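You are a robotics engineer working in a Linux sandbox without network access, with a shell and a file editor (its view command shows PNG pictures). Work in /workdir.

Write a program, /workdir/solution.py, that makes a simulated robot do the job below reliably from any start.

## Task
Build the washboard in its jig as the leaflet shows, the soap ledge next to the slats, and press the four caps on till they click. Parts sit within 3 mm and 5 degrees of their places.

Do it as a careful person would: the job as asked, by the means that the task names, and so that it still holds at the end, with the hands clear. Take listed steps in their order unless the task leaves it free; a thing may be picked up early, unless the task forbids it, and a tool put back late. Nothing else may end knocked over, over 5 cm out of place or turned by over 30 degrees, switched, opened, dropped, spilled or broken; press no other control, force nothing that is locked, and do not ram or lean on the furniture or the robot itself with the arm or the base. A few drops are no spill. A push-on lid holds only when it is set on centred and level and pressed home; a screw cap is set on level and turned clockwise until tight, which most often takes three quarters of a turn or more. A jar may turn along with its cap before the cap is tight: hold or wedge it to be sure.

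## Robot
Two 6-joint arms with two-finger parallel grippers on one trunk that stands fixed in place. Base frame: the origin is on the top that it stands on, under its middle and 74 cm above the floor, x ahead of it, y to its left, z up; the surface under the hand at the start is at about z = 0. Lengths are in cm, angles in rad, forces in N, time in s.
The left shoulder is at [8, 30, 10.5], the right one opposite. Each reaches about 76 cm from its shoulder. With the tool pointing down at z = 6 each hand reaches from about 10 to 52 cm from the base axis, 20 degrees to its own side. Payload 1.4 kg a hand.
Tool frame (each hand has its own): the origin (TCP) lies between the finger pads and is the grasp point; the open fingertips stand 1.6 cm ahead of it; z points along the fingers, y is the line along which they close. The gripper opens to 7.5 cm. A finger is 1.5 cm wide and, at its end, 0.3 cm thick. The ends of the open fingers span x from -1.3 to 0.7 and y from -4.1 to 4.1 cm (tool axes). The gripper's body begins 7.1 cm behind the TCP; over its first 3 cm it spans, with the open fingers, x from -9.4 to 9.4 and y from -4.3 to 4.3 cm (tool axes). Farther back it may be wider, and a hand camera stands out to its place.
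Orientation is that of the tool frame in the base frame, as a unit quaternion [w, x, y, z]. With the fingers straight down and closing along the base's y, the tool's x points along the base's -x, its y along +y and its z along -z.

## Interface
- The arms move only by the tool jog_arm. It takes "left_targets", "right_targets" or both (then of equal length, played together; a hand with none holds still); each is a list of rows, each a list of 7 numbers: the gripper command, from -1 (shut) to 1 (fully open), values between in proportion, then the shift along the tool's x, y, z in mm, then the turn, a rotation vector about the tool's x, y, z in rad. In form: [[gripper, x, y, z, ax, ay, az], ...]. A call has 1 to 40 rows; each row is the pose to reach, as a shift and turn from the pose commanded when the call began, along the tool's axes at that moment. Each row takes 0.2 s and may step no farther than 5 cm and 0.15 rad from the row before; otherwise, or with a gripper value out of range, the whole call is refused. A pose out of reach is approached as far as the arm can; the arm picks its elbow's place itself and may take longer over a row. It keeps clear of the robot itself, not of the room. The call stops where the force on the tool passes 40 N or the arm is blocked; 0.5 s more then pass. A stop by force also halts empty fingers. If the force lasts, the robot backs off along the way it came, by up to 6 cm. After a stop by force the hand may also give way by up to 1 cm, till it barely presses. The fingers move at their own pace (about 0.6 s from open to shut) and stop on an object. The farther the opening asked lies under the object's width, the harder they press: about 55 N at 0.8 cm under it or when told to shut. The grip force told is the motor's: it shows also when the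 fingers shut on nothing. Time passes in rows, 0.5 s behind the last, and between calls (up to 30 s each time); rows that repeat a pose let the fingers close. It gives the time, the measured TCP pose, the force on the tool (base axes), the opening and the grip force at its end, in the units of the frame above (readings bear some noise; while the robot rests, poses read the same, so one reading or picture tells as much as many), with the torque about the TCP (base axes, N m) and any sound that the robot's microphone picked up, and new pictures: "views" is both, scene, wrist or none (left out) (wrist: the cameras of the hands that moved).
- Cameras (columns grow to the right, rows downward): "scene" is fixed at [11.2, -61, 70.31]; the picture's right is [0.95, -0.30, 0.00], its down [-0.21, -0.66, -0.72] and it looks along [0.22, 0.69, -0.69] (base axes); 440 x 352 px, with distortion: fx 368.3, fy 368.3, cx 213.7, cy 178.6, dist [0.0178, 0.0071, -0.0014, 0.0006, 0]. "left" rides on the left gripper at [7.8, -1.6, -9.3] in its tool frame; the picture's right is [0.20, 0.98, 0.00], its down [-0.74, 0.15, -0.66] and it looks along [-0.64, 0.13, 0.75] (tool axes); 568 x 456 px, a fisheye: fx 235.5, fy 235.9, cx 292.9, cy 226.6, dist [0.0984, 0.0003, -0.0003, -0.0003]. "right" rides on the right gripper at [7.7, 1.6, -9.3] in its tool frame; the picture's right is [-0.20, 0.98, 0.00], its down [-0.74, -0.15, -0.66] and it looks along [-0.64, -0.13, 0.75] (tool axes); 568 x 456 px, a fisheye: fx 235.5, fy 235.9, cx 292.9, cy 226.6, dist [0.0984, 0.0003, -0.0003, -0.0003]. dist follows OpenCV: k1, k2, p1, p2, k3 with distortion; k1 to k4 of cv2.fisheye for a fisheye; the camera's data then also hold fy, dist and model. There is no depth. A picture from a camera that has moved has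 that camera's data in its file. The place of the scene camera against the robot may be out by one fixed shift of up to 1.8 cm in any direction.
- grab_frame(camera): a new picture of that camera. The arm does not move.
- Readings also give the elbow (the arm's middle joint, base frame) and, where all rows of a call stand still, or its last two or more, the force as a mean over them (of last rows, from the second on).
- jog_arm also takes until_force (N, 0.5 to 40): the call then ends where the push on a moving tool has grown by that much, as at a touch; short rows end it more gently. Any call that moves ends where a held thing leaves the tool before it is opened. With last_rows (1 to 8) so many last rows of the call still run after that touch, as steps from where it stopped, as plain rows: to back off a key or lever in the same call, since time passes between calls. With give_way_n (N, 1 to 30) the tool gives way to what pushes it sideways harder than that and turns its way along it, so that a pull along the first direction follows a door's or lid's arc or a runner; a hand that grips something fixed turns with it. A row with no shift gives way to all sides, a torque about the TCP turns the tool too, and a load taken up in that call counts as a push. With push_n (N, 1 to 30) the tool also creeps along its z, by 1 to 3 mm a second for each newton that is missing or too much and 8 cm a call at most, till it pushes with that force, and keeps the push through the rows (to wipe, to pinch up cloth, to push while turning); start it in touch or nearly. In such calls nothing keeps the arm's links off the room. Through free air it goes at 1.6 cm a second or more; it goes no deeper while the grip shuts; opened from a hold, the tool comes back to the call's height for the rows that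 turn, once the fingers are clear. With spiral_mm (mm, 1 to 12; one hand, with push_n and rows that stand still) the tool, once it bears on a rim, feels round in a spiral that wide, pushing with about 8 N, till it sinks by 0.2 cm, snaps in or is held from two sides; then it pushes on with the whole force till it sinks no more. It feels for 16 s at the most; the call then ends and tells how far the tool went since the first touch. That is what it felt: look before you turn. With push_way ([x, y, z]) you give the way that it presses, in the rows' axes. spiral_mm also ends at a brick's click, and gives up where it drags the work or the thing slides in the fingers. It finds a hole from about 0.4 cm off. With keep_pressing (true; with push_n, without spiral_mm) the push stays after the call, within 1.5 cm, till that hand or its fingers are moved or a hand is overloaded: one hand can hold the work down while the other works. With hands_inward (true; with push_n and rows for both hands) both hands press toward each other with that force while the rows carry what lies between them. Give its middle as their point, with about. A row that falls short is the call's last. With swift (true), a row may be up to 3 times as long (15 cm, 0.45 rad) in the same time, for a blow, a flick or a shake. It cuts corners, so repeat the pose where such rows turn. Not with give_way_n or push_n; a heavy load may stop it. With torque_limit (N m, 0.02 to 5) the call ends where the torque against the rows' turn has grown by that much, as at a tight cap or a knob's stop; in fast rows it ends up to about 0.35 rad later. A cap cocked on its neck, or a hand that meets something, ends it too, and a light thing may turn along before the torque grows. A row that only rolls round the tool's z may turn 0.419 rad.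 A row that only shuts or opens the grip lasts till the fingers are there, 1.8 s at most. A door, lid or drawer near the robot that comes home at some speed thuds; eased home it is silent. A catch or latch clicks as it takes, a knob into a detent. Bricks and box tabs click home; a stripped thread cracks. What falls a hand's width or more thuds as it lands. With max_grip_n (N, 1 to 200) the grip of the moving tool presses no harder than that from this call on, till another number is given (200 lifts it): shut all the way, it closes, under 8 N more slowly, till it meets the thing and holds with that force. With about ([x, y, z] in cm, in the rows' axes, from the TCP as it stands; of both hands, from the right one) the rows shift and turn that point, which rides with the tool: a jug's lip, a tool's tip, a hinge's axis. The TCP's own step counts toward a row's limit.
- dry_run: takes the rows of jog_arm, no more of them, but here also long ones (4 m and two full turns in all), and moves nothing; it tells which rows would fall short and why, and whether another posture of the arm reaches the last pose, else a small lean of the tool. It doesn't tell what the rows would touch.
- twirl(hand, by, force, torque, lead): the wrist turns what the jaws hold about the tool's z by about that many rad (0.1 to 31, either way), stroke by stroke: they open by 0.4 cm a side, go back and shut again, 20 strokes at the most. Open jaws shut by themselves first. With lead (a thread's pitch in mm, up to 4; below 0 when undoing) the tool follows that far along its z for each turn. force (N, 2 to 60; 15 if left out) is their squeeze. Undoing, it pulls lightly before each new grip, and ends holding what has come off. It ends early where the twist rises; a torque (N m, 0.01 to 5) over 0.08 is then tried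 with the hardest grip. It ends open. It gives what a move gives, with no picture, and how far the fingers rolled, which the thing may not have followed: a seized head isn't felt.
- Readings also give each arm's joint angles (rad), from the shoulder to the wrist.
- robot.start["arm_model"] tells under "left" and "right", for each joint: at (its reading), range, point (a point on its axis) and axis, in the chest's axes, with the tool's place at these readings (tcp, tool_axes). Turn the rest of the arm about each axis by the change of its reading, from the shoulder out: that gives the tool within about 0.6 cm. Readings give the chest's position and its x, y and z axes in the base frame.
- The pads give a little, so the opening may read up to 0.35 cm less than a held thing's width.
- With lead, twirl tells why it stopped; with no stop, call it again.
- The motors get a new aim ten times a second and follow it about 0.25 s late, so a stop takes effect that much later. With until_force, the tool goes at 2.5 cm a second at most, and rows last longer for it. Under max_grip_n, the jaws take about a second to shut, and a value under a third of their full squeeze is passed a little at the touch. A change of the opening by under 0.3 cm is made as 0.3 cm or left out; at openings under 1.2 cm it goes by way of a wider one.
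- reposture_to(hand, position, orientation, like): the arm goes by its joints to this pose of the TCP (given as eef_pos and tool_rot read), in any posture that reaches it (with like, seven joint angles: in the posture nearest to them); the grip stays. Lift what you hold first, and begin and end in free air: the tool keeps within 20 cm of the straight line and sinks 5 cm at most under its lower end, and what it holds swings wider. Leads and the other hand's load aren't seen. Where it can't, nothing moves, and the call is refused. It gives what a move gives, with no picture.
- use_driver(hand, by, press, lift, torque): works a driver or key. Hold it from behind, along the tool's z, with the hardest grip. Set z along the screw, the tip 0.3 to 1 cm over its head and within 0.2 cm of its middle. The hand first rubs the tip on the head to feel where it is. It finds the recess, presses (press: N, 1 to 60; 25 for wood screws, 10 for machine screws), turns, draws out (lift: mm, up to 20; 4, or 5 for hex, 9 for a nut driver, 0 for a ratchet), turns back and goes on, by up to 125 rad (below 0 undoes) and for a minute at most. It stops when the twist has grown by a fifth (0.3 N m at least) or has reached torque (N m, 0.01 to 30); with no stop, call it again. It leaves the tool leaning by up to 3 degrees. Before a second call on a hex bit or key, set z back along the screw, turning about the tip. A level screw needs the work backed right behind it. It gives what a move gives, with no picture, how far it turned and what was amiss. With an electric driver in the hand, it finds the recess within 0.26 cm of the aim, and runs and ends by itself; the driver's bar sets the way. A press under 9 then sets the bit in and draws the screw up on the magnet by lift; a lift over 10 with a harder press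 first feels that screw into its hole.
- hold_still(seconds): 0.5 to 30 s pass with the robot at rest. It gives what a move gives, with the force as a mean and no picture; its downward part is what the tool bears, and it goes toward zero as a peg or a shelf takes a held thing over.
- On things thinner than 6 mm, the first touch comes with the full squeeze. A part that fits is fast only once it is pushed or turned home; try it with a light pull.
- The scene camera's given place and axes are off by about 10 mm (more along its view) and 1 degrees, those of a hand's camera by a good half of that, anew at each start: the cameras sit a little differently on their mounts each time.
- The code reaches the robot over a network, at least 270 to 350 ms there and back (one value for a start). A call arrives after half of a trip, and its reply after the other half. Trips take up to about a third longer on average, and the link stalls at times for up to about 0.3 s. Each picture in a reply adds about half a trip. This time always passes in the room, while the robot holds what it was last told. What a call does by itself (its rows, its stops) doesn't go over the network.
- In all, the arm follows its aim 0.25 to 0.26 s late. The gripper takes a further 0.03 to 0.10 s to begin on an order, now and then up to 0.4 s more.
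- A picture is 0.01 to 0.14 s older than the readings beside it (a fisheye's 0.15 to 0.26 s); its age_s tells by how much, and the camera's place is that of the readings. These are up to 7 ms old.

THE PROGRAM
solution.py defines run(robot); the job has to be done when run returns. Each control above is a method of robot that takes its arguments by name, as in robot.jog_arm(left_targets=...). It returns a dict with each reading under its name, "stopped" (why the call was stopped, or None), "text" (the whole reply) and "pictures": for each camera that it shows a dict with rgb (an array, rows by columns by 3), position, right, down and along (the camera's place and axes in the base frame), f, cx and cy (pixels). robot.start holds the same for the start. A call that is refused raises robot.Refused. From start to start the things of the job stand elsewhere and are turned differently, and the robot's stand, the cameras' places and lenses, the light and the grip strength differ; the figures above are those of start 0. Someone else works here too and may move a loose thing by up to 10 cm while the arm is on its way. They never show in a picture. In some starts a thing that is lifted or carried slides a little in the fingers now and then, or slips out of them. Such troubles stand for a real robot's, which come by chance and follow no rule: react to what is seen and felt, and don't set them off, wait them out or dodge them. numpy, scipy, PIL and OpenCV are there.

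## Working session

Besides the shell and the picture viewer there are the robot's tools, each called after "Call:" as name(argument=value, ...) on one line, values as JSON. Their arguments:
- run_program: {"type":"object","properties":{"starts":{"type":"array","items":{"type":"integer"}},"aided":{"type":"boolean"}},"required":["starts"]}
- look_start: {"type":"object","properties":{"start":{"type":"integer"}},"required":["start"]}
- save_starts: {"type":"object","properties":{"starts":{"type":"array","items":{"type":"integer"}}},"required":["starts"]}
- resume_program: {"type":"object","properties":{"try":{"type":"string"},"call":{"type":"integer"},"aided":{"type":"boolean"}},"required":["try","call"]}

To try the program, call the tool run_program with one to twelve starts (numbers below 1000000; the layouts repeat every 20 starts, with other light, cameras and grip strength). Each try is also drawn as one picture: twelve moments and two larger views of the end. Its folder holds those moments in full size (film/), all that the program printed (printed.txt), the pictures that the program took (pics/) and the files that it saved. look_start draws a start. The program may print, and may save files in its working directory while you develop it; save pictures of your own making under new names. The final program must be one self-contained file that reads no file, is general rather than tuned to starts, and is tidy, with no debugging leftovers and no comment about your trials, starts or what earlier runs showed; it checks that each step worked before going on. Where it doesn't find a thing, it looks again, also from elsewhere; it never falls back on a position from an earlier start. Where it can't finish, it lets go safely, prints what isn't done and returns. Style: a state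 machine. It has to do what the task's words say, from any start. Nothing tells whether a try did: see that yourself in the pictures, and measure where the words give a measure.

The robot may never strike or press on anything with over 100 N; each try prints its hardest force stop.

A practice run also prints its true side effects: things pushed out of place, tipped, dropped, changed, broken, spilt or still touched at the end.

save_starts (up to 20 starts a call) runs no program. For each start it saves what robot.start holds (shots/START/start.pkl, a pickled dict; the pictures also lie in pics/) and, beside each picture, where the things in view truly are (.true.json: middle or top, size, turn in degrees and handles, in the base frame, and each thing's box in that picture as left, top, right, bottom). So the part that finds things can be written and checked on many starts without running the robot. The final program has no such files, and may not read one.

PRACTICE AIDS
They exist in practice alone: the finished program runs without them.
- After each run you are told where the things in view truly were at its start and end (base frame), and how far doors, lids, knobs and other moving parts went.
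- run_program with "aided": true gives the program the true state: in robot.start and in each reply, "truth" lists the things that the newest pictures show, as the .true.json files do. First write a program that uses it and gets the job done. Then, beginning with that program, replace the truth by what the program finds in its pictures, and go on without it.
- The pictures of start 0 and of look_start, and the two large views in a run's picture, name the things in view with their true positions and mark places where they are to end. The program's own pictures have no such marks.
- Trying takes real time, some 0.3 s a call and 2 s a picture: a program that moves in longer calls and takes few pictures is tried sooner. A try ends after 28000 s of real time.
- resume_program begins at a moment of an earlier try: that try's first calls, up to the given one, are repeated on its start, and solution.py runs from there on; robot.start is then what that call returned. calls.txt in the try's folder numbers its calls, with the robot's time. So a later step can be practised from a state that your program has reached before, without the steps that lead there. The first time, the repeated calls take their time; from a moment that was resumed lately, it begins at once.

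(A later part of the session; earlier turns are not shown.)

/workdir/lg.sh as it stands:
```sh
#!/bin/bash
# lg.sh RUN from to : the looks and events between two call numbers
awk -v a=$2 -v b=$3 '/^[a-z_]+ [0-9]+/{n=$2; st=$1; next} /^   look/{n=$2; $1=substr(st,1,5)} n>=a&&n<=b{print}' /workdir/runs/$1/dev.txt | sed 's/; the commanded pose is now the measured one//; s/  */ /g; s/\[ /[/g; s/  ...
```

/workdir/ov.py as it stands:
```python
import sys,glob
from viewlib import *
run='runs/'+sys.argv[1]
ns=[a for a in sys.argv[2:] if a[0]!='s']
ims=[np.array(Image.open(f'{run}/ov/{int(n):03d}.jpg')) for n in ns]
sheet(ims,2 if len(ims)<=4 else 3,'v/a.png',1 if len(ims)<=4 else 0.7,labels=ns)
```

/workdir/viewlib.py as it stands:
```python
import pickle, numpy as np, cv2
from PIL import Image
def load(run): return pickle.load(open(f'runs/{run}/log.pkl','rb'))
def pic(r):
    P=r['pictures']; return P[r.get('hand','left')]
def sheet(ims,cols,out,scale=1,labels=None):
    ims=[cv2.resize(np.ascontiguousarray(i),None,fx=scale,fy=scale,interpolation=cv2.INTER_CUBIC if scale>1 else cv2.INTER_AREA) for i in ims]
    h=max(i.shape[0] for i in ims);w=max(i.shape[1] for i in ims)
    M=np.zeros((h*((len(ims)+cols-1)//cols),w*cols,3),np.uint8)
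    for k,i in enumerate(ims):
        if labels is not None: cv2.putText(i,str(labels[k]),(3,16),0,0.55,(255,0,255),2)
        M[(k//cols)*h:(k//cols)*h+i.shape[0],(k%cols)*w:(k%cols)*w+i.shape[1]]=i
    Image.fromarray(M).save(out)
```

```bash
cd /workdir; cat src/p3.py src/p4.py src/p6.py
```

```text
# ---------------------------------------------------------------- the arms' kinematics

JOINTS = [0, 1, 3, 4, 5, 6]
ELBOW_STRAIGHT, ELBOW_BEND, JOINT_MARGIN = 0.25, (0.4, 2.6), 0.06
FOOT_RADIUS, FOOT_HEIGHT = 7, 18
WOBBLE = np.r_[[0.15] * 3, [0.006] * 3]
ARM_ERRORS = np.r_[[0.01] * 6, [0.3] * 3, [0.008] * 3, [0.008] * 4, [0.3] * 3, [0.04] * 3, WOBBLE]


class Chain:
    """Forward and inverse kinematics of one arm, for stacks of joint angles or poses."""

    def __init__(self, model, chest):
        self.home, self.limits = np.array(model['at'])[JOINTS], np.array(model['range'])[JOINTS]
        self.limits[2] = ELBOW_BEND
        self.points, axes = np.array(model['point'])[JOINTS] + chest, np.array(model['axis'])[JOINTS]
        self.axes = axes / np.linalg.norm(axes, axis=1)[:, None]
        self.tool = framed(np.array(model['tcp']) + chest, Rotation.from_matrix(np.array(model['tool_axes']).T))
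        self.roll_sense = np.sign(self.axes[5] @ self.tool[:3, 2])
        self.screws = np.zeros((6, 4, 4))
        self.screws[:, :3, :3] = np.cross(np.eye(3), self.axes[:, None])
        self.screws[:, :3, 3] = np.cross(self.points, self.axes)

    def forward(self, angles):
        """The tool's poses, their Jacobians in the tool's axes, and a point on each joint's axis."""
        frame, axes, points = np.tile(np.eye(4), (len(angles), 1, 1)), [], []
        for screw, axis, point, angle in zip(self.screws, self.axes, self.points, (angles - self.home).T):
            axes.append(frame[:, :3, :3] @ axis)
            points.append(frame[:, :3, :3] @ point + frame[:, :3, 3])
            angle = angle[:, None, None]
            frame = frame @ (np.eye(4) + np.sin(angle) * screw + (1 - np.cos(angle)) * (screw @ screw))
        frame, axes, points = frame @ self.tool, np.stack(axes, 1), np.stack(points, 1)
        columns = [np.cross(axes, frame[:, None, :3, 3] - points) @ frame[:, :3, :3], axes @ frame[:, :3, :3]]
        return frame, np.concatenate(columns, 2).swapaxes(1, 2), points

    def approach(self, poses, turn_weight, low=-np.inf, high=np.inf):
        """The joint angles within the bounds that come closest to the poses, and how far they miss them."""
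        wrist = (poses @ inv(self.tool) @ np.r_[self.points[5], 1])[:, :2] - self.points[0, :2]
        bearing = np.arctan2(wrist[:, 1], wrist[:, 0])
        angles = np.tile([0, 0.5, 1.2, 1.2, np.pi / 2, 0], (len(poses), 1))
        angles[:, 0] = bearing * self.axes[0, 2]
        angles[:, 5] = wrap(bearing - heading(poses)) * self.roll_sense
        scale, busy, miss = np.repeat([1, turn_weight], 3), np.arange(len(poses)), np.zeros(len(poses))
        for _ in range(14):
            now = angles[busy]
            frame, jacobian, _ = self.forward(now)
            error, jacobian = diff(frame, poses[busy]) * scale, jacobian * scale[:, None]
            miss[busy] = np.abs(error).max(1)
            for _ in range(3):
                back = jacobian.swapaxes(1, 2)
                change = np.linalg.solve(back @ jacobian + 0.1 * np.eye(6), back @ error[..., None])[..., 0]
                barred = ((now <= low) & (change < -1e-9)) | ((now >= high) & (change > 1e-9))
                if not barred.any():
                    break
                jacobian = jacobian * ~(barred & (barred.cumsum(1) == 1))[:, None]
            angles[busy] = np.clip(now + change / np.maximum(1, np.abs(change).max(1, keepdims=True) / 0.5), low, high)
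            busy = busy[miss[busy] > 1e-3]
            if not len(busy):
                break
        angles[:, 5] = wrap(angles[:, 5])
        return angles, miss

    def solve(self, poses):
        """Joint angles for the poses, and their slack from the limits and the arms' feet (below 0 if out of reach).

        The elbow's slack counts half, as a nearly straight elbow has little reach left.
        """
        poses = poses.reshape(-1, 4, 4)
        angles, miss = self.approach(poses, 20)
        slack = np.minimum((angles - self.limits[:, 0]) * (1, 1, 0.5, 1, 1, 1), self.limits[:, 1] - angles).min(1)
        apart = np.abs(apply(poses, HAND_CORNERS)) - (*np.abs(self.points[0, :2]), FOOT_HEIGHT)
        apart[..., 2] = np.maximum(apart[..., 2], 0)
        slack = np.minimum(slack, (np.linalg.norm(apart, axis=2).min(1) - FOOT_RADIUS) / 15)
        return angles, np.where(miss < 0.01, slack, -1)

    def nearest(self, poses):
        """Joint angles for the poses, kept off their limits. The tool rather leans than leaves its place."""
        return self.approach(poses, 4, *(self.limits + (JOINT_MARGIN, -JOINT_MARGIN)).T)[0]

    def error_basis(self, frame):
        """How each of the arm's errors twists the tool: joint zeros, mounting, sag, the hand's seat, wobble."""
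        _, (jacobian,), (points,) = self.forward(self.solve(frame)[0])
        tip, axes = frame[:3, 3], frame[:3, :3] @ jacobian[3:]
        loads = ((points[2] + 2 * points[3] + tip) / 4, (2 * points[3] + tip) / 3, (points[3] + tip) / 2, tip)
        sag = [jacobian[:, j] * np.cross(axes[:, j], load - points[j])[2] / 20 for j, load in enumerate(loads, 1)]
        return np.c_[jacobian, adjoint(inv(frame) @ pose(*self.points[0])), np.array(sag).T, np.eye(6), np.eye(6)]


# ---------------------------------------------------------------- moving an arm

ROW_SHIFT, ROW_TURN = 3.0, 0.11
DITHER = np.array([6, 13, 13, 11, 10, 12]) * 1e-3
STIFFNESS = np.array([80, 80, 80, 10, 10, 10]) * 100.
MOST_LAG = np.repeat([0.5, 0.015], 3)
SNAP = 'snap'


class Trouble(Exception):
    """A step did not go as planned."""


def camera_pose(picture):
    return framed(picture['position'], Rotation.from_matrix(np.c_[picture['right'], picture['down'], picture['along']]))


def between(start, end, shares, turn=None):
    """Poses on the straight way between two poses, turning about the vertical by the given angle."""
    turn = wrap(heading(end) - heading(start)) if turn is None else turn
    first, last = np.eye(4), np.eye(4)
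    first[:3, :3], last[:3, :3] = start[:3, :3], end[:3, :3]
    rest = diff(first, pose(yaw=-turn) @ last)
    poses = pose(yaw=shares * turn) @ first @ step(shares[:, None] * rest)
    poses[:, :3, 3] = start[:3, 3] + shares[:, None] * (end - start)[:3, 3]
    return poses


class Arm:
    """One arm: its readings, the pose last commanded, and the estimate of where its hand truly is."""

    def __init__(self, robot, name, first_slot):
        self.robot, self.name, self.heard, self.load, self.mishaps = robot, name, '', None, []
        self.chain = Chain(robot.start['arm_model'][name], np.array(robot.start['chest position']))
        self.take(robot.start)
        self.lens = Lens(robot.start['pictures'][name])
        self.eye = self.stated_eye = inv(self.read) @ camera_pose(robot.start['pictures'][name])
        self.command = self.last_look = self.read
        self.lag, self.opening, self.errors = np.eye(4), FULL_OPENING, np.zeros(len(ARM_ERRORS))
        self.error_slot = first_slot + np.arange(len(ARM_ERRORS))
        self.eye_slot = first_slot + len(ARM_ERRORS) + np.arange(6)

    def take(self, reply):
        w, x, y, z = reply[self.name + '_tool_rot']
        self.read = framed(reply[self.name + '_eef_pos'], Rotation.from_quat([x, y, z, w]))
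        self.width, self.elbow = reply[self.name + '_width'], reply[self.name + '_joint angles'][3]
        self.heard += reply.get('heard') or ''

    def memory(self, read):
        """How much of the wobble seen in the last picture still holds at this reading."""
        moved = np.linalg.norm(diff(self.last_look, read) * (1, 1, 1, 20, 20, 20))
        return 1.0 if moved < 0.02 else 0.96 * np.exp(-moved / 30)

    def error(self, read):
        basis = self.chain.error_basis(read)
        basis[:, -6:] *= self.memory(read)
        return step(basis @ self.errors)

    @property
    def tool(self):
        return self.read @ self.error(self.read)

    @property
    def give(self):
        """The twist by which the command must lead the soft arm for each N with which it presses straight down."""
        jacobian = self.chain.forward(self.chain.solve(self.read)[0])[1][0]
        return jacobian / STIFFNESS @ jacobian[:3].T @ -self.read[2, :3]

    def aim(self, tool):
        """The command that brings the tool to the true pose."""
        return tool @ inv(self.error(tool @ inv(self.error(tool)))) @ inv(self.lag)

    def holds(self, body):
        return -0.4 < self.width - body.width < 0.25

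    def play(self, poses):
        """Commands the poses, one to a row."""
        while len(poses):
            twists = diff(self.command, poses[:40])
            count = max(1, int(np.cumprod(np.linalg.norm(twists[:, 3:], axis=1) < 1.6).sum()))
            grip = 2 * self.opening / FULL_OPENING - 1
            rows = [[float(grip), *(twist * (10, 10, 10, 1, 1, 1)).tolist()] for twist in twists[:count]]
            reply = self.robot.jog_arm(**{self.name + '_targets': rows})
            self.take(reply)
            if reply['stopped']:
                self.command = self.read @ inv(self.lag)
                raise Trouble(reply['stopped'])
            self.command, poses = poses[count - 1], poses[count:]
            if self.load and not self.holds(self.load):
                raise Trouble('the part has left the fingers')

    def line(self, start, end, pace=1.0):
        """Rows from one pose to another that start and end gently: straight if the arm can, else by its joints."""
        chain, samples = self.chain, np.linspace(0, 1, 21)
        first, last = chain.nearest(np.array([start, end]))
        swing = (last - first)[0] * chain.axes[0, 2] - (last - first)[5] * chain.roll_sense
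        turn = swing + wrap(heading(end) - heading(start) - swing)
        straight = chain.solve(between(start, end, samples, turn))[1].min() > JOINT_MARGIN

        def path(shares):
            if straight:
                return between(start, end, shares, turn)
            return chain.forward(first + shares[:, None] * (last - first))[0]

        poses = path(samples)
        strides = np.linalg.norm(diff(poses[:-1], poses[1:]).reshape(-1, 2, 3), axis=2) / (ROW_SHIFT, ROW_TURN)
        speed = np.convolve(np.ones(int(len(strides) * strides.max() / pace) + 2), np.ones(3))[:-1]
        return path(np.cumsum(speed) / speed.sum())

    def shortfall(self, poses):
        """How far the arm would at worst stay from the poses."""
        poses = np.array(poses)
        misses = diff(self.chain.forward(self.chain.nearest(poses))[0], poses)
        return np.linalg.norm(misses * np.repeat([1, 10], 3), axis=1).max()

    def slack(self, tools):
        """How far the joints stay from their limits with the tool at each of the true poses."""
        return self.chain.solve(tools @ inv(self.lag @ self.error(self.read)))[1]

    def way(self, stops, pace=1.0):
        """Rows that take the tool through the true poses."""
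        aims = [self.command] + [self.aim(stop) for stop in stops]
        if self.shortfall(aims[1:]) > 7:
            raise Trouble('the place is out of reach')
        return np.concatenate([self.line(start, end, pace) for start, end in zip(aims, aims[1:])])

    def shaken(self, poses, strength):
        """The poses, kept within reach, with the joints rocked to and fro, which frees them of their friction."""
        rock = (strength * (-1.) ** np.arange(len(poses)))[:, None] * DITHER
        return self.chain.forward(self.chain.nearest(poses) + rock)[0]

    def move(self, *stops, pace=1.0, settle=False):
        """Moves through free air. With settle, the arm is shaken to rest on the last pose."""
        rows = self.way(stops, pace)
        strength = np.r_[np.linspace(1.1, 0.35, 10 if settle else 0), 0, 0]
        self.play(np.r_[rows, self.shaken(np.tile(rows[-1], (len(strength), 1, 1)), strength)])
        if settle:
            rest = diff(self.command @ self.lag, self.read)
            if np.linalg.norm(rest[:3]) > 1.2:
                raise Trouble('something is in the way')
            self.lag = step(np.clip(diff(np.eye(4), self.lag) + rest / 2, -MOST_LAG, MOST_LAG))

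    def bend_elbow(self):
        """Brings an elbow that was pushed past straight back to its usual side, drawing the hand up and in."""
        target = pose(*0.2 * (self.chain.points[0] - self.read[:3, 3])[:2], 5) @ self.read
        x, y, z, w = Rotation.from_matrix(target[:3, :3]).as_quat().tolist()
        like = np.insert(self.chain.nearest(target[None])[0], 2, 0).tolist()
        self.take(self.robot.reposture_to(hand=self.name, position=target[:3, 3].tolist(), orientation=[w, x, y, z],
                                          like=like))
        self.command = target

    def grip(self, opening):
        self.opening = opening
        self.play(np.tile(self.command, (3, 1, 1)))

    def picture(self):
        reply = self.robot.grab_frame(camera=self.name)
        picture = reply['pictures'][self.name]
        self.heard += reply.get('heard') or ''
        self.read = camera_pose(picture) @ inv(self.stated_eye)
        return SimpleNamespace(arm=self, image=balanced(picture['rgb']), read=self.read, width=self.width,
                               basis=self.chain.error_basis(self.read))

    def sees(self, tools, points):
        """Which of the points the camera shows past the open fingers, for each pose of the tool."""
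        local = apply(inv(tools @ self.eye), points)
        pixels = self.lens.project(local)
        columns, rows = (np.clip(pixels[..., i] / 4, 0, self.lens.size[i] // 4 - 1).astype(int) for i in (0, 1))
        return self.lens.shows(pixels, 12) & self.free_view[rows, columns]

    def free_view(self):
        rows, columns = np.indices(self.lens.size[::-1] // 4)
        rays = self.lens.rays(4. * np.c_[columns.ravel(), rows.ravel()])
        hand = [(shape, inv(self.eye) @ frame) for shape, frame in hand_items(FULL_OPENING)]
        return (cast(rays, hand, pose(z=-1e3))[1] < 0).reshape(rows.shape)


def hand_items(width):
    return [(FINGERS[side], pose(y=side * width / 2)) for side in (-1, 1)] + [(PALM, np.eye(4))]


# ---------------------------------------------------------------- planning

def handling(width, gap, y, tips, spots, best, turns, entry, drop, thickness, tabs):
    """How a kind of part is handled.

    The fingers span the width and come down about y with the gap to spare. Their tips end at one of the heights,
    preferably the first, and at one of the spots along the part, preferably near best. The part fits its seat in
    so many turns, first meets it from the height entry, and is let go from the height drop. If it has tumbled, it
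    is taken by its thickness, at one of the tabs along it.
    """
    return SimpleNamespace(**locals())


HANDLING = {
    'stile': handling(2.4, 1.4, 0, (0.25, 0.9), (-13, -10.6, -6.2, -3.2, -0.2, 2.8, 5.8, 12.8), -5, 1, 0.8, 0,
                      0.65, (8, 9.5)),
    'name board': handling(1.1, 1, -2, (1,), np.arange(-4.5, 4.6, 1.5), -1.5, 1, 0.8, 0, 0.7, (-7.7, 7.7)),
    'slat': handling(1.2, 0.9, 0, (1,), np.arange(-4.5, 4.6, 1.5), -1.5, 2, 0.8, 0, 0.7, (-7.7, 7.7)),
    'strip': handling(2.4, 1.4, 0, (0.25,), np.arange(-10, 12, 3), -4, 2, 1.7, 0.6, 0.85, (-8, -4, 0, 4, 8)),
    'cap': handling(1.8, 1.4, 0, (-0.4,), (0,), 0, 24, 0.8, 0, 1.8, (0,)),
}
PITCHES = np.array([-20, -10, 0, 8, 16, 24, 30]) * DEG
RELEASE_GAP, TIGHT_GAP = 0.7, 0.4
EASY_COST = 2.2
TRAVEL_HEIGHT, WARY_HEIGHT = 5.4, 8.5
HANDOVER, ROOMY_PLACE = np.array([27, 0]), np.array([32, 22])


def vantage(world, arm, points):
    """The reachable pose of the tool that shows the points best."""
    middle = points.mean(0)
    inward = (arm.chain.points[0] - middle) * (1, 1, 0)
    inward /= np.linalg.norm(inward)
    yaw, pitch, lean, back, height = grid(np.arange(-180, 180, 22.5) * DEG, np.array([-25, -10, 5]) * DEG,
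                                          np.array([0, 12, 24]) * DEG, np.arange(-4, 25, 4), np.arange(12, 33, 4))
    leaning = step(lean[:, None] * np.r_[0, 0, 0, np.cross(inward, (0, 0, 1))])
    tools = leaning @ pose(yaw=yaw) @ pose(pitch=-pitch) @ DOWN
    cameras = middle + back[:, None] * inward + height[:, None] * (0, 0, 1)
    tools[:, :3, 3] = cameras - tools[:, :3, :3] @ arm.eye[:3, 3]
    hand = apply(tools, hand_points(FULL_OPENING)[::6])
    fit = (hand[..., 2].min(1) > WARY_HEIGHT + 0.5) & (hand[..., 0].max(1) < 48) & (hand[..., 0].min(1) > 12)
    tools, cameras = tools[fit], cameras[fit]
    sight = cameras[:, None] - points
    distance = np.linalg.norm(sight, axis=2)
    worth = arm.sees(tools, points).mean(1) ** 4 * (sight[..., 2] / distance ** 1.5).mean(1)
    angles, slack = arm.chain.solve(tools)
    worth *= (slack > 0.12) / (1 + 0.05 * np.abs(angles - arm.chain.solve(arm.read)[0]).sum(1))
    for best in np.argsort(-worth)[:np.count_nonzero(worth)]:
        if clearance(world.lying(), tools[best], hand_points(FULL_OPENING), 2.1) > 2:
            return tools[best]
    raise Trouble('no view of the place')


def parking(world, arm):
    """Where an arm waits: far out to its own side, but clear of the wall."""
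    left = 32 if world.jig.pose is None else min(37, world.jig.pose[1, 3] + WALL_Y - 10)
    return pose(26, left if arm.name == 'left' else -37, 14) @ DOWN


def patch(x, y, half_length, half_width):
    """Points spread over a rectangle on the table."""
    return np.c_[tuple(grid(x + half_length * np.linspace(-1, 1, 7), y + half_width * np.linspace(-1, 1, 7), [1.]))]


def route(world, arm, target):
    """Stops that take the tool to the target over all that is in the way: as low as will do, or as high as can be."""
    start, points, margin, ways = arm.tool, hand_points(arm.opening), 1.5, []
    if arm.load:
        points, margin = np.vstack([points, apply(arm.load.pose, arm.load.shape.outline)]), 0.8
    far = np.abs(apply(start, points) - apply(target, points))[:, :2].max() > 3
    lowest = 0 if not far else WARY_HEIGHT if world.missing() and not arm.load else TRAVEL_HEIGHT
    for level in np.arange(min(start[2, 3], target[2, 3]), 24, 0.5):
        stops = [raised(end, max(0, level - end[2, 3])) for end in (start, target)]
        if ways and arm.shortfall(stops) > 3:
            break
        rows = arm.line(*stops, pace=0.5)
        room = clearance(world.lying(), rows, points, 2).min()
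        stops = [stop for stop, end in zip(stops, (start, target)) if stop[2, 3] > end[2, 3] + 0.05] + [target]
        if room > margin and apply(rows, points)[..., 2].min() > lowest:
            return stops
        ways.append((room, level, stops))
    room, _, stops = max(ways)
    if room < 0.4:
        raise Trouble('there is no free way')
    return stops


def symmetries(kind):
    turns = HANDLING[kind].turns
    return pose(yaw=np.arange(turns) * 2 * np.pi / turns)


@functools.cache
def grips(kind):
    """The poses that the tool may take on a part, in the part's axes, and what each costs."""
    how = HANDLING[kind]
    spot, tip, flip, pitch = grid(how.spots, how.tips, (0, np.pi)[:2 if how.turns == 1 else 1], PITCHES)
    tips = pose(spot, how.y, tip + 0.6 * np.abs(np.sin(pitch)), yaw=flip)
    cost = 0.12 * np.abs(spot * np.cos(flip) - how.best) + (np.abs(pitch - 4 * DEG) / (25 * DEG)) ** 2
    cost += (tip - how.tips[0]) * np.where(np.abs(spot) > 9, 2, 10)
    return tips @ pose(pitch=-pitch) @ DOWN @ pose(x=-0.1, z=-FINGER_TIP), cost


def room_for(world, tools, body, gap):
    """How far the hand stays from other things at each pose, with the fingers open by the gap about the body."""
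    return clearance(world.lying(body), tools, hand_points(body.width + gap), 0.5)


def roomiest_opening(world, tool, body):
    """The opening that leaves the fingers most room between the body and its neighbours."""
    gaps = np.linspace(HANDLING[body.kind].gap, TIGHT_GAP, 6)
    room = [min(gap / 2, 0.3, room_for(world, raised(tool, 0.1), body, gap)) + 0.1 * gap for gap in gaps]
    return body.width + gaps[np.argmax(room)]


def stance_cost(world, arm, tools, body, gap):
    """What it costs to have the tool at each pose, about the body; infinite if out of reach or in collision.

    Poses in which the arm has had trouble cost more.
    """
    shape, tools = tools.shape[:-2], tools.reshape(-1, 4, 4)
    slack = np.minimum(arm.slack(tools), arm.slack(raised(tools, 2.5)) + 0.04)
    cost, fit = np.full(len(tools), np.inf), np.flatnonzero(slack > 0.1)
    tight, wide = (room_for(world, tools[fit], body, size) for size in (TIGHT_GAP, gap))
    crowding = 10 * np.maximum(0.3 - tight, 0) + 3 * np.maximum(np.minimum(tight, 0.3) - wide, 0)
    cost[fit] = np.where(tight > 0, 0.12 / (slack[fit] - 0.05) + crowding, np.inf)
    for mishap in arm.mishaps:
        cost += np.exp(-np.square(diff(mishap, tools) * np.repeat([0.3, 5], 3)).sum(1))
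    return cost.reshape(shape)


def cheapest(world, body, starts, goals, options, costs, purpose):
    """The cheapest plan for one hand to grip at one of the starts and let go at one of the goals, or None.

    The plan holds the grip in the body's axes, and the poses in which the body is taken and let go.
    """
    if not len(goals):
        return None
    picks, places, plans = starts[:, None] @ options, goals[:, None] @ options, []
    for arm in [body.holder] if body.holder else world.arms:
        picking = 0 * costs[None] if body.holder else stance_cost(world, arm, picks, body, HANDLING[body.kind].gap)
        placing = stance_cost(world, arm, places, body, RELEASE_GAP)
        total = costs + picking[:, None] + placing + 0.3 * np.abs(wrap(heading(picks)[:, None] - heading(places)))
        total += 0.01 * np.linalg.norm((goals - body.place)[:, None, :2, 3], axis=2) * (purpose != 'seat')
        start, goal, option = np.unravel_index(total.argmin(), total.shape)
        shift = places[goal, option] @ inv(picks[start, option])
        plans.append(SimpleNamespace(arm=arm, body=body, purpose=purpose, cost=total.min(), origin=body.place,
                                     end=shift @ body.place, grip=inv(body.place) @ picks[start, option]))
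    best = min(plans, key=lambda plan: plan.cost)
    return best if np.isfinite(best.cost) else None


def plan_transfer(world, body, start, goal, purpose):
    turns = symmetries(body.kind)
    return cheapest(world, body, start @ turns, goal @ turns, *grips(body.kind), purpose)


def free_spots(world, body, near, yaw, count):
    """Poses in which the body would lie level and free on a fixture or the table, nearest to the place first."""
    (length, width, _), turns = body.shape.high, [0] if body.kind == 'cap' else np.arange(-90, 90, 15) * DEG
    x, y, turn = grid(np.arange(16., 47), np.arange(-42., 43), turns)
    order = np.argsort(np.hypot(x - near[0], y - near[1]) + 20 * np.abs(turn))
    spots = pose(x, y, yaw=yaw + turn)[order]
    along = np.linspace(-length - 1.2, length + 1.2, int(2 * length / 0.6) + 5)
    across = np.linspace(-width - 1.2, width + 1.2, 7)
    underside = np.where(np.abs(along) < KEEL + 0.5, body.shape.low[2], 0)[:, None]
    relief = from_above(np.dstack(np.mgrid[-4:68:CELL, -60:60:CELL]), world.lying(body))[0]
    cells = (apply(spots, np.c_[tuple(grid(along, across, [0]))])[..., :2] - (-4, -60)) / CELL
    cells = tuple(cells.round().astype(int).reshape(len(spots), len(along), len(across), 2).transpose(3, 0, 1, 2))
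    level = (cv2.dilate(relief, np.ones((3, 3)))[cells] - underside).max((1, 2))
    borne = (relief[cells] - underside > level[:, None, None] - 0.05)[..., np.abs(across) < width + 0.3].all(2)
    ends = [borne[:, (side * along > 0.3 * length) & (side * along < length - 0.2)].any(1) for side in (-1, 1)]
    spots[:, 2, 3] = level + SKIN * (level + body.shape.low[2] > 0.3)
    free = np.flatnonzero(ends[0] & ends[1] & (level + body.shape.low[2] < PLATE_TOP))
    first = np.unique(np.c_[x // 3, y // 3, turn][order][free], axis=0, return_index=True)[1]
    return spots[free[np.sort(first)[:count]]]


def plan_relay(world, body, goal, dearest):
    """A plan to set the body down where it can be gripped afresh and taken to the goal for less than dearest."""
    halfway = heading(body.pose) + wrap(heading(goal) - heading(body.pose)) / 2
    best, least = None, np.inf
    for spot in free_spots(world, body, HANDOVER, halfway, 10):
        for way_round in [spot, spot @ HALF_TURN][:2 if HANDLING[body.kind].turns == 1 else 1]:
            onward = plan_transfer(world, body, way_round, goal, 'seat')
            plan = onward and onward.cost < dearest and plan_transfer(world, body, body.pose, way_round, 'relay')
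            if plan and plan.cost + onward.cost < least:
                best, least = plan, plan.cost + onward.cost
    return best


def plan_tipping(world, cap):
    """A plan to take a tumbled cap to where the hand has room, turning it so far towards upright that it falls on.

    If the hand can't lean enough where the cap lies, the cap is taken there as it is.
    """
    axis, yaws = cap.pose[:3, 2], np.arange(24) * 15 * DEG
    ways, needed = (yaws, 80 * DEG) if axis[2] < -0.7 else (np.arctan2(axis[1:2], axis[:1]), 60 * DEG)
    spots = free_spots(world, cap, ROOMY_PLACE * (1, np.sign(cap.pose[1, 3])), 0, 6)
    starts = pose(*cap.pose[:3, 3], yaw=ways)
    for turn in (needed, 0):
        flip, lean = grid((0, np.pi), turn / 2 + np.arange(-30, 31, 5) * DEG)
        options = pose(pitch=lean) @ pose(yaw=flip) @ DOWN @ pose(x=-0.1, z=0.3 - FINGER_TIP)
        goals = raised(spots[:, None] @ pose(yaw=yaws[::2]) @ pose(pitch=-turn), 0.55).reshape(-1, 4, 4)
        plan = cheapest(world, cap, starts, goals, options, 3 * (lean - turn / 2) ** 2, 'tip')
        if plan:
            return plan
    return None


def plan_rolling(world, body):
    """A plan to take a tumbled long part by its upper edge, and roll it till it falls towards upright."""
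    how, shape, side = HANDLING[body.kind], body.shape, np.sign(body.pose[2, 1])
    turn = pose(roll=side * 46 * DEG)
    lift = shape.low[2] - apply(turn, shape.points)[:, 2].min() + 0.2
    goals = raised(free_spots(world, body, body.pose[:2, 3], course(body.pose), 40) @ turn, lift)
    tab, flip, pitch = grid(how.tabs, (0, np.pi), PITCHES)
    tips = pose(tab, side * (shape.high[1] - 1.1), how.thickness / 2, roll=-side * np.pi / 2) @ pose(yaw=flip)
    options = tips @ pose(pitch=-pitch) @ DOWN @ pose(x=0.2, z=-FINGER_TIP)
    return cheapest(world, body, body.pose[None], goals, options, (pitch / (25 * DEG)) ** 2, 'tip')


def place_to_set_down(world, body, origin):
    """A free place for the held body nearby, or else the one from which it was taken."""
    spots = free_spots(world, body, body.place[:2, 3], course(body.place), 40 * (world.jig.pose is not None))
    goals = (spots[:, None] @ pose(yaw=np.arange(24 if body.kind == 'cap' else 1) * 15 * DEG)).reshape(-1, 4, 4)
    plan = cheapest(world, body, body.place[None], goals, inv(body.pose)[None], np.zeros(1), 'relay')
    return plan.end if plan else origin


def plan_step(world, bodies, goal):
    """The next move towards having one of the bodies at the goal, or None.

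    A stile that has to be turned round goes first, while the jig is still free to lay it down on.
    """
    upright = [body for body in bodies if not body.tumbled]
    direct = [plan_transfer(world, body, body.pose, goal, 'seat') for body in upright]
    best = min(filter(None, direct), key=lambda plan: plan.cost, default=None)
    cost = best.cost if best else np.inf
    detours = [(body, np.inf) for body, plan in zip(upright, direct) if not plan and body.kind == 'stile']
    if cost > EASY_COST:
        detours += [(body, cost - 0.7) for body in sorted(upright, key=lambda body: body.pose[0, 3])[:2]]
    plans = (plan_relay(world, body, goal, dearest) for body, dearest in detours)
    tips = ((plan_tipping if body.kind == 'cap' else plan_rolling)(world, body) for body in bodies if body.tumbled)
    return next(filter(None, itertools.chain(plans, [best], tips)), None)
```

```bash
cd /workdir; cat dev.py; W=170 ./lg.sh 039_start56 185 270
```

```text
"""dev harness: recorder, checkpoints, truth-init, overlays"""
import sys,os,pickle,time,json,traceback
sys.path.insert(0,'/workdir')
import wb
from wb import *
from dv import true_pose,KIND,overlay,show,init_truth
from PIL import Image
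class Rec:
    def __init__(s,robot,n=0): s._r=robot;s.start=robot.start;s.Refused=robot.Refused;s.n=n;s.log=[('start',{},robot.start)];s.truth=robot.start.get('truth',[]);s.t=0
    def __getattr__(s,name):
        if name.startswith('_'): raise AttributeError(name)
        def call(**kw):
            r=getattr(s._r,name)(**kw);s.n+=1;s.log.append((name,kw,r));s.t=r.get('t',s.t)
            if r.get('truth'): s.truth=r['truth']
            if name!='grab_frame' and (r.get('stopped') or r.get('heard')): say('   !!',s.n,r.get('stopped'),r.get('heard'))
            return r
        return call
    def __reduce__(s): return (int,())
LOG=open('dev.txt','a') if os.path.basename(os.getcwd())!='workdir' else sys.stdout
def say(*a): print(*a,file=LOG,flush=True)
CUR=SimpleNamespace(B=None,R=None,state='')
_look=World.look
def look(W,arm):
    t=time.time();v=_look(W,arm);B=CUR.B;s=''
    if B and B.plan and B.plan.body.pose is not None:
        b=B.plan.body;m=b.match
        s='%s n%d s%.2f'%(b.kind,m.size,m.support) if m else ''
        if CUR.state in('reach','examine'): s+=' off '+str((diff(arm.tool,b.pose@B.plan.grip)*[1,1,1,57,57,57]).round(2))
        else:
            try: g=facing(b.kind,B.goal(),b.place);s+=' off '+str((diff(g,b.place)*[1,1,1,57,57,57]).round(2))
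            except Exception as e: s+=' ?'
            if b.holder: s+=' G '+str((diff(inv(B.plan.grip),b.pose)*[1,1,1,57,57,57]).round(2))
        j=W.jig.match;s+=' jig n%d s%.2f'%(j.size,j.support) if j else ''
    say('   look',CUR.R.n,arm.name[0],s)
    for o in W.known():
        if (o.seat is not None or o is W.jig) and o.match is not None and o.match.support<(.5 if o is W.jig else .3) and o.match.size>max(12,.5*full_size(v,o)): say('   WEAK',o.kind,'n%d s%.2f'%(o.match.size,o.match.support))
    os.makedirs('ov',exist_ok=True)
    Image.fromarray(overlay(W,v,1.5)).save('ov/%03d.jpg'%CUR.R.n,quality=90)
    return v
World.look=look
def layout_truth(start):
    import t7
    return t7.layout(start%20)
_adopt=wb.adopt
def adopt(W,view,b,fit):
    was=b.pose is not None;_adopt(W,view,b,fit)
    say('   %s'%('RECONSIDER' if was else 'found'),b.kind,show(b.pose).round(1),'n%d s%.2f'%(fit.news.size,fit.news.support))
    Image.fromarray(overlay(W,view,1.5)).save('ov/%03d.jpg'%CUR.R.n,quality=90)
wb.adopt=adopt
_lose=World.lose
def lose(W,b):
    say('   LOSE',b.kind,show(b.place).round(1),'n%d s%.2f'%(b.match.size,b.match.support));_lose(W,b)
World.lose=lose
def _print(*a):
    say('   TROUBLE',*a)
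    if sys.exc_info()[0] and issubclass(sys.exc_info()[0],ValueError): say(traceback.format_exc())
wb.print=_print
def drive(robot,cls,resume=None,first='survey',stop=None,truth=False):
    if resume:
        run,n=resume;name,d=pickle.load(open(f'/workdir/runs/{run}/ck/{n}.pkl','rb'))
        R=Rec(robot,n);B=cls.__new__(cls);B.__dict__.update(d)
        for a in B.world.arms: a.robot=R;a.__dict__.setdefault('mishaps',[]);a.chain.limits[2]=ELBOW_BEND;a.take(robot.start)
        if B.plan and B.plan.body.pose is not None: B.plan.__dict__.setdefault('origin',B.plan.body.place)
        for old,new in zip(B.steps,leaflet_steps()): old.local,old.contacts=new.local,new.contacts
        if 'robot' in d: B.robot=R
        B.__dict__.setdefault('tour',[]);B.__dict__.setdefault('level',B.step.local[2,3])
        for st in B.steps: st.__dict__.setdefault('misses',0)
        for b in B.world.bodies:
            b.shape=SHAPES[b.kind];b.__dict__.setdefault('handled',bool(b.holder))
            if not hasattr(b,'seat'):
                st=[s for s in B.steps if s.body is b];b.checked=False
                b.seat=facing(b.kind,st[0].local,inv(B.world.jig.pose)@b.pose) if st else None
                b.jump=None if b.jump is None else np.diag(b.jump)
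        state=getattr(B,first if first!='survey' else name)
    else:
        R=Rec(robot);B=cls(R);state=getattr(B,first)
        if truth:
            here=os.getcwd();st=int(here.split('start')[-1].split('_')[0]);os.chdir('/workdir');TR=layout_truth(st);os.chdir(here)
            init_truth(B.world,TR,(.1,.1,.03,.002,.002,.01))
    CUR.B,CUR.R=B,R;os.makedirs('ck',exist_ok=True)
    try:
        while state:
            CUR.state=state.__name__
            pickle.dump((CUR.state,B.__dict__),open('ck/%d.pkl'%R.n,'wb'))
            if CUR.state=='examine':
                p=B.plan;say('==',B.step.name,p.arm.name,p.purpose,'at',show(p.body.pose).round(1),'cost %.1f'%p.cost,'grip',show(p.grip@inv(DOWN)).round(1),'t',R.t)
            say(CUR.state,R.n,'cpu %.0f'%time.process_time() if CUR.state in('reach','finish','choose') else '')
            if stop and stop(B,CUR.state): break
            state=B.advance(state) if hasattr(B,'advance') else state()
    except Exception: say(traceback.format_exc());print(traceback.format_exc()[-600:])
    finally: pickle.dump(R.log,open('log.pkl','wb'))
    return B
lower 187 r slat n132 s.61 off [-.1 .01 -.06 .08 .1 .02] G [-.07 .01 .05 .01 -.18 .02] j344 s.75
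check 191 r slat n84 s.66 off [-.07 -.03 -0. .23 -.06 -.02] j345 s.78
== slat 5 right seat at [20.8 -25.6 1.6 -.2 .1 -91.] cost 1.5 grip [1.4 0. 2.6 0. -0. 180.] t 581.9
exami 193 r slat n125 s.75 off [.24 -.11 3.97 .05 .36 -.42] j156 s.76
reach 195 r slat n135 s.66 off [.03 .01 2.15 -.01 -.01 -.15] j112 s.76
reach 197 r slat n165 s.60 off [0. -.1 -0. .21 -.08 -.18] j64 s.78
carry 200 r slat n141 s.68 off [23.12 -4.82 .39 -.57 .1 -.18] G [0. .01 .02 .07 .18 .08] j82 s.77
carry 202 r slat n114 s.51 off [.57 -0. 1.47 .22 3.04 .28] G [.47 -.01 -.67 .05 3.35 .28] j399 s.72
 WEAK slat n157 s.29
align 204 r slat n106 s.48 off [0. -.05 1.07 .15 .25 -.2] G [.47 -.01 -.67 .05 3.35 .28] j367 s.74
lower 207 r slat n133 s.51 off [-.06 -.07 .1 .06 -.59 -.17] G [.48 0. -.97 .1 1.51 .21] j351 s.68
check 211 r slat n110 s.61 off [-.07 -.1 .09 .21 -.79 -.03] j389 s.73
inspe 214 r
== the right strip left seat at [32.2 21.2 1.6 .5 .1 -2.8] cost 2.1 grip [-1.6 -0. 2. -0. -24. -0.] t 649.0
exami 217 l strip n178 s.76 off [1.52 -.13 3.93 .18 -.04 .1] j116 s.74
reach 219 l strip n129 s.75 off [.84 .01 1.94 .25 -.06 -.12] j95 s.76
reach 221 l strip n131 s.76 off [-.04 -.09 .07 .22 .05 -.11] j81 s.75
carry 224 l strip n108 s.79 off [-3.28 31.44 -.61 1.02 .53 -1.98] G [.07 -.01 -.05 -.07 .03 -.08] j91 s.75
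carry 226 l strip n105 s.75 off [-.19 -.04 2.9 .34 .37 -.37] G [.07 -.01 -.05 -.07 .03 -.08] j81 s.80
align 228 l strip n106 s.74 off [-.06 .09 2.01 .2 .05 -.03] G [.07 -.01 -.05 -.07 .03 -.08] j83 s.80
lower 232 l strip n107 s.70 off [.17 -.35 1.87 -1.36 -.07 -.33] G [.02 0. -.06 -.04 1.31 -.07] j78 s.81
align 234 l strip n106 s.74 off [.04 -.04 2.04 .08 .14 .12] G [.02 0. -.06 -.04 1.31 -.07] j81 s.80
lower 238 l strip n103 s.70 off [.38 -.29 1.86 -1.36 -.07 -.17] G [.01 .01 -.08 -.03 2.98 -.09] j79 s.80
align 240 l strip n104 s.76 off [.09 .11 2.05 .06 -.03 .27] G [.01 .01 -.08 -.03 2.98 -.09] j79 s.79
align 242 l strip n105 s.76 off [.06 -.02 2.17 .09 .03 .06] G [.01 .01 -.08 -.03 2.98 -.09] j82 s.80
lower 246 l strip n105 s.73 off [.38 -.41 1.85 -1.03 -.08 -.27] G [-.02 .01 -.09 .05 4.73 -.06] j78 s.78
align 248 l strip n106 s.75 off [-.11 .09 2.17 .28 .03 -.01] G [-.02 .01 -.09 .05 4.73 -.06] j78 s.79
lower 252 l strip n105 s.73 off [.22 -.42 1.86 -1.43 0. -.03] G [-.05 0. -.08 .04 6.37 .02] j77 s.80
align 254 l strip n102 s.75 off [-.09 -.02 1.92 .16 .19 -.02] G [-.05 0. -.08 .04 6.37 .02] j78 s.81
lower 258 l strip n130 s.67 off [.59 -.32 1.84 -1.23 -.14 -.1] G [-.08 0. -.11 .25 7.9 -.11] j75 s.79
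align 260 l strip n125 s.68 off [.09 .06 2.22 .06 -.17 -.06] G [-.08 0. -.11 .25 7.9 -.11] j79 s.81
lower 264 l strip n137 s.67 off [.55 -.35 1.83 -.98 -.17 .07] G [-.11 .01 -.12 .42 9.82 -.09] j76 s.76
 TROUBLE the right strip, lower: the part does not go in
carry 266 l strip n136 s.62 off [.77 -25.52 5.14 -1. -.06 .2] G [-.11 .01 -.12 .42 9.82 -.09] j75 s.79
carry 268 l strip n125 s.73 off [-.21 -.06 1.57 .06 .23 -.04] G [-.11 .01 -.12 .42 9.82 -.09] j166 s.64
align 270 l strip n125 s.73 off [-.05 .09 .62 .13 .06 .18] G [-.11 .01 -.12 .42 9.82 -.09] j171 s.57
```

```bash
cd /workdir; python ov.py 039_start56 202 214 228 232; ls runs/039_start56 runs/039_start56/film; W=170 ./lg.sh 039_start56 0 184 | cut -c1-140 | grep -v "^reach\|^exami"
```

```text
runs/039_start56:
calls.txt
ck
dev.txt
film
film.png
log.pkl
ov
pics
printed.txt
solution.py

runs/039_start56/film:
00_0s.png
01_38s.png
02_106s.png
03_184s.png
04_303s.png
05_424s.png
06_664s.png
07_931s.png
08_1167s.png
09_1376s.png
10_1708s.png
11_1960s.png
find 3 l
 found jig [32.7 -2.7 -0. 0. -0. -3.8] n488 s.77
surve 5 l
 found stile board [32. 23.7 -0. -0. -0. -3.1] n356 s.64
 found stile [32.2 26.3 1.6 .2 .1 -3.1] n169 s.78
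 found strip [31.9 21.1 1.6 -0. .2 -3.1] n175 s.85
 found stile [28.7 15.9 1.7 1.7 -0. 173.9] n267 s.73
 found strip [32.5 31.6 1.6 -.3 0. -3.1] n208 s.79
surve 9 r
surve 13 r
 found slat board [33.4 -28.8 -0. -0. 0. -.8] n406 s.56
 found slat [38.5 -25.9 1.6 -.2 .1 -90.9] n153 s.78
 found slat [29.7 -25.8 1.3 1.4 .9 -90.8] n122 s.78
 found name board [44.7 -26. 1.7 .2 .1 -90.9] n136 s.74
 found cap [36. -38.5 1.5 0. 0. .1] n27 s.87
 found cap [32.3 -38.6 1.5 0. 0. -.6] n26 s.87
 found cap [27.3 -38.6 1.5 -0. -0. .1] n26 s.87
 found cap [22.3 -38.5 1.5 -0. 0. 0.] n26 s.81
find 15 r
 found slat [20.8 -25.6 1.6 -.8 .4 -90.9] n183 s.83
 found slat [34.1 -25.8 1.6 -.1 -.1 -90.9] n194 s.75
 found slat [25.3 -25.8 1.4 2.2 1.3 -90.5] n178 s.70
== the right stile left seat at [32.3 26.5 1.6 .2 .1 -2.6] cost 1.3 grip [-6.3 -0. 1.9 0. -8. 0.] t 50.9
carry 25 l stile n309 s.60 off [-1.9 36.41 .94 .05 .83 -1.59] G [-0. 0. .01 -.01 .15 .05] j206 s.72
carry 27 l stile n320 s.63 off [-.31 .1 1. .55 2.34 -.44] G [-.05 -0. -.61 .02 1.95 -.07] j529 s.71
align 29 l stile n326 s.60 off [-.12 .02 .89 .3 3.07 -.08] G [-.1 -0. -.94 .05 4.82 -.07] j616 s.72
lower 32 l stile n299 s.64 off [.06 -.04 .06 .2 -.02 .01] G [-.1 -0. -.94 .05 4.82 -.07] j607 s.72
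check 36 l stile n326 s.67 off [.04 -.02 .08 -.18 -.13 .12] j550 s.73
== the left stile left relay at [28.9 15.9 1.6 -.1 .1 174.6] cost 1.5 grip [5.7 0. 1.9 0. 0. 180.] t 118.0
carry 45 l stile n308 s.64 off [10.76 7.93 1.13 .37 -.64 131.76] G [.01 .01 .01 0. -.16 -.07] j325 s.66
carry 48 l stile n289 s.60 off [.1 .14 1.6 .05 .43 -.06] G [.01 .01 .01 0. -.16 -.07] j399 s.59
align 50 l stile n291 s.61 off [.06 .02 .63 -.13 -.19 0.] G [.01 .01 .01 0. -.16 -.07] j384 s.61
lower 52 l stile n287 s.60 off [.02 -.22 .09 -.8 .15 -.29] G [.01 .01 .01 0. -.16 -.07] j388 s.59
check 56 l stile n344 s.64 off [.03 -.2 .05 -.01 .38 -.19] j461 s.66
== the left stile right seat at [26.2 2.9 1.8 -0. .4 41.7] cost .9 grip [-6.3 0. 1.9 0. -8. -0.] t 189.1
carry 69 r stile n387 s.62 off [-7.67 -1.84 .96 -.23 .44 41.91] G [-.11 -.04 -.05 -.1 .02 -.33] j593 s.65
carry 71 r stile n414 s.58 off [-0. -.04 2.32 -.04 -.08 -.05] G [-.11 -.04 -.05 -.1 .02 -.33] j364 s.75
align 73 r stile n413 s.58 off [.06 -.16 1.02 -.14 .12 .02] G [-.11 -.04 -.05 -.1 .02 -.33] j358 s.74
align 75 r stile n413 s.59 off [.07 .02 1.17 -.05 .02 .04] G [-.11 -.04 -.05 -.1 .02 -.33] j375 s.75
lower 78 r stile n381 s.61 off [.03 -.03 .04 .41 .05 -.18] G [-.11 -.04 -.05 -.1 .02 -.33] j309 s.73
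check 82 r stile n334 s.69 off [.01 -.03 .04 -.06 -.19 .03] j402 s.73
inspe 84 r
== the name board right seat at [44.8 -26. 1.6 -0. -.2 -90.9] cost .9 grip [1.8 -2. 2.7 0. -16. 180.] t 271.4
 RECONSIDER name board [44.8 -26. 1.6 2.4 .2 -90.6] n335 s.77
carry 96 r name board n361 s.69 off [22.92 2.48 .11 .21 -.15 -.03] G [.02 -.01 .03 .24 -.01 -.36] j141 s.73
carry 98 r name board n357 s.64 off [.38 -.19 2.03 -.25 -.48 -.45] G [.02 -.01 .03 .24 -.01 -.36] j330 s.75
align 100 r name board n355 s.62 off [.2 -.28 .93 -.56 -.6 .11] G [.02 -.01 .03 .24 -.01 -.36] j357 s.73
align 102 r name board n352 s.61 off [.18 .01 1.12 -.13 -.42 -.11] G [.02 -.01 .03 .24 -.01 -.36] j342 s.76
lower 105 r name board n349 s.61 off [-.06 .01 0. .4 -.37 -.32] G [.02 -.01 .03 .24 -.01 -.36] j352 s.72
check 109 r name board n316 s.64 off [-.06 -.04 -.03 .76 -.02 .52] j254 s.78
== slat 1 right seat at [34.1 -25.8 1.6 .9 -0. -91.] cost .7 grip [1.6 -0. 2.7 0. -8. 180.] t 344.3
carry 118 r slat n166 s.66 off [22.97 -3.42 .33 .49 -.23 -.25] G [.04 -0. -.12 -.08 -.22 .06] j114 s.74
carry 120 r slat n117 s.59 off [-.08 -.12 2.28 .06 -.02 -.13] G [.04 -0. -.12 -.08 -.22 .06] j290 s.75
align 122 r slat n104 s.55 off [.1 -.11 1.14 -.22 -.14 .2] G [.04 -0. -.12 -.08 -.22 .06] j307 s.69
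lower 125 r slat n135 s.60 off [.02 -.01 -.11 .44 -.17 -.1] G [.04 -0. -.12 -.08 -.22 .06] j297 s.73
check 129 r slat n104 s.69 off [-0. .01 -.26 .3 .15 .03] j264 s.76
== slat 2 right seat at [38.6 -25.9 1.6 .5 0. -90.8] cost .7 grip [1.6 -0. 2.7 0. -8. 180.] t 402.6
carry 138 r slat n165 s.71 off [22.97 3.87 .13 -.31 -.26 .19] G [.08 -.01 -.01 -.17 -.16 -.03] j116 s.76
carry 140 r slat n122 s.60 off [.23 -.17 2.09 -.43 -.37 -.23] G [.08 -.01 -.01 -.17 -.16 -.03] j310 s.75
align 142 r slat n135 s.60 off [.05 -.08 1.19 -.19 -.08 -.17] G [.08 -.01 -.01 -.17 -.16 -.03] j308 s.73
lower 145 r slat n130 s.58 off [.01 -.02 -.08 .14 -.14 -.03] G [.08 -.01 -.01 -.17 -.16 -.03] j296 s.75
check 149 r slat n80 s.69 off [.02 -0. -.11 .13 -.12 .06] j295 s.74
== slat 3 right seat at [29.7 -25.8 1.6 .1 0. -91.] cost .7 grip [1.6 -0. 2.7 -0. -8. 180.] t 460.5
carry 158 r slat n159 s.69 off [23.02 -1.88 .27 -.26 -.06 -.01] G [-.05 0. -.05 -.02 .28 .06] j142 s.71
carry 160 r slat n132 s.61 off [.07 -.09 2.12 -.14 -.29 -.08] G [-.05 0. -.05 -.02 .28 .06] j348 s.77
align 162 r slat n128 s.61 off [.13 -.16 1.13 -.25 -.36 .2] G [-.05 0. -.05 -.02 .28 .06] j335 s.75
align 164 r slat n128 s.61 off [.07 -.11 1.31 -.09 -.14 .01] G [-.05 0. -.05 -.02 .28 .06] j333 s.76
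lower 167 r slat n123 s.59 off [.01 .01 -.08 .29 -.1 -.05] G [-.05 0. -.05 -.02 .28 .06] j309 s.73
check 171 r slat n66 s.66 off [.02 -.01 -.07 -.05 .01 -.04] j333 s.75
== slat 4 right seat at [25.3 -25.7 1.5 .1 .2 -91.] cost .9 grip [1.6 0. 2.7 0. -8. 180.] t 523.7
carry 180 r slat n162 s.70 off [23.01 -3.35 .32 -.18 -.03 -.02] G [-.07 .01 .05 .01 -.18 .02] j110 s.70
carry 182 r slat n134 s.65 off [.06 -.02 2.25 .11 -.24 .24] G [-.07 .01 .05 .01 -.18 .02] j361 s.78
align 184 r slat n127 s.65 off [.1 -.08 1.14 -.17 -.19 .03] G [-.07 .01 .05 .01 -.18 .02] j364 s.77
```

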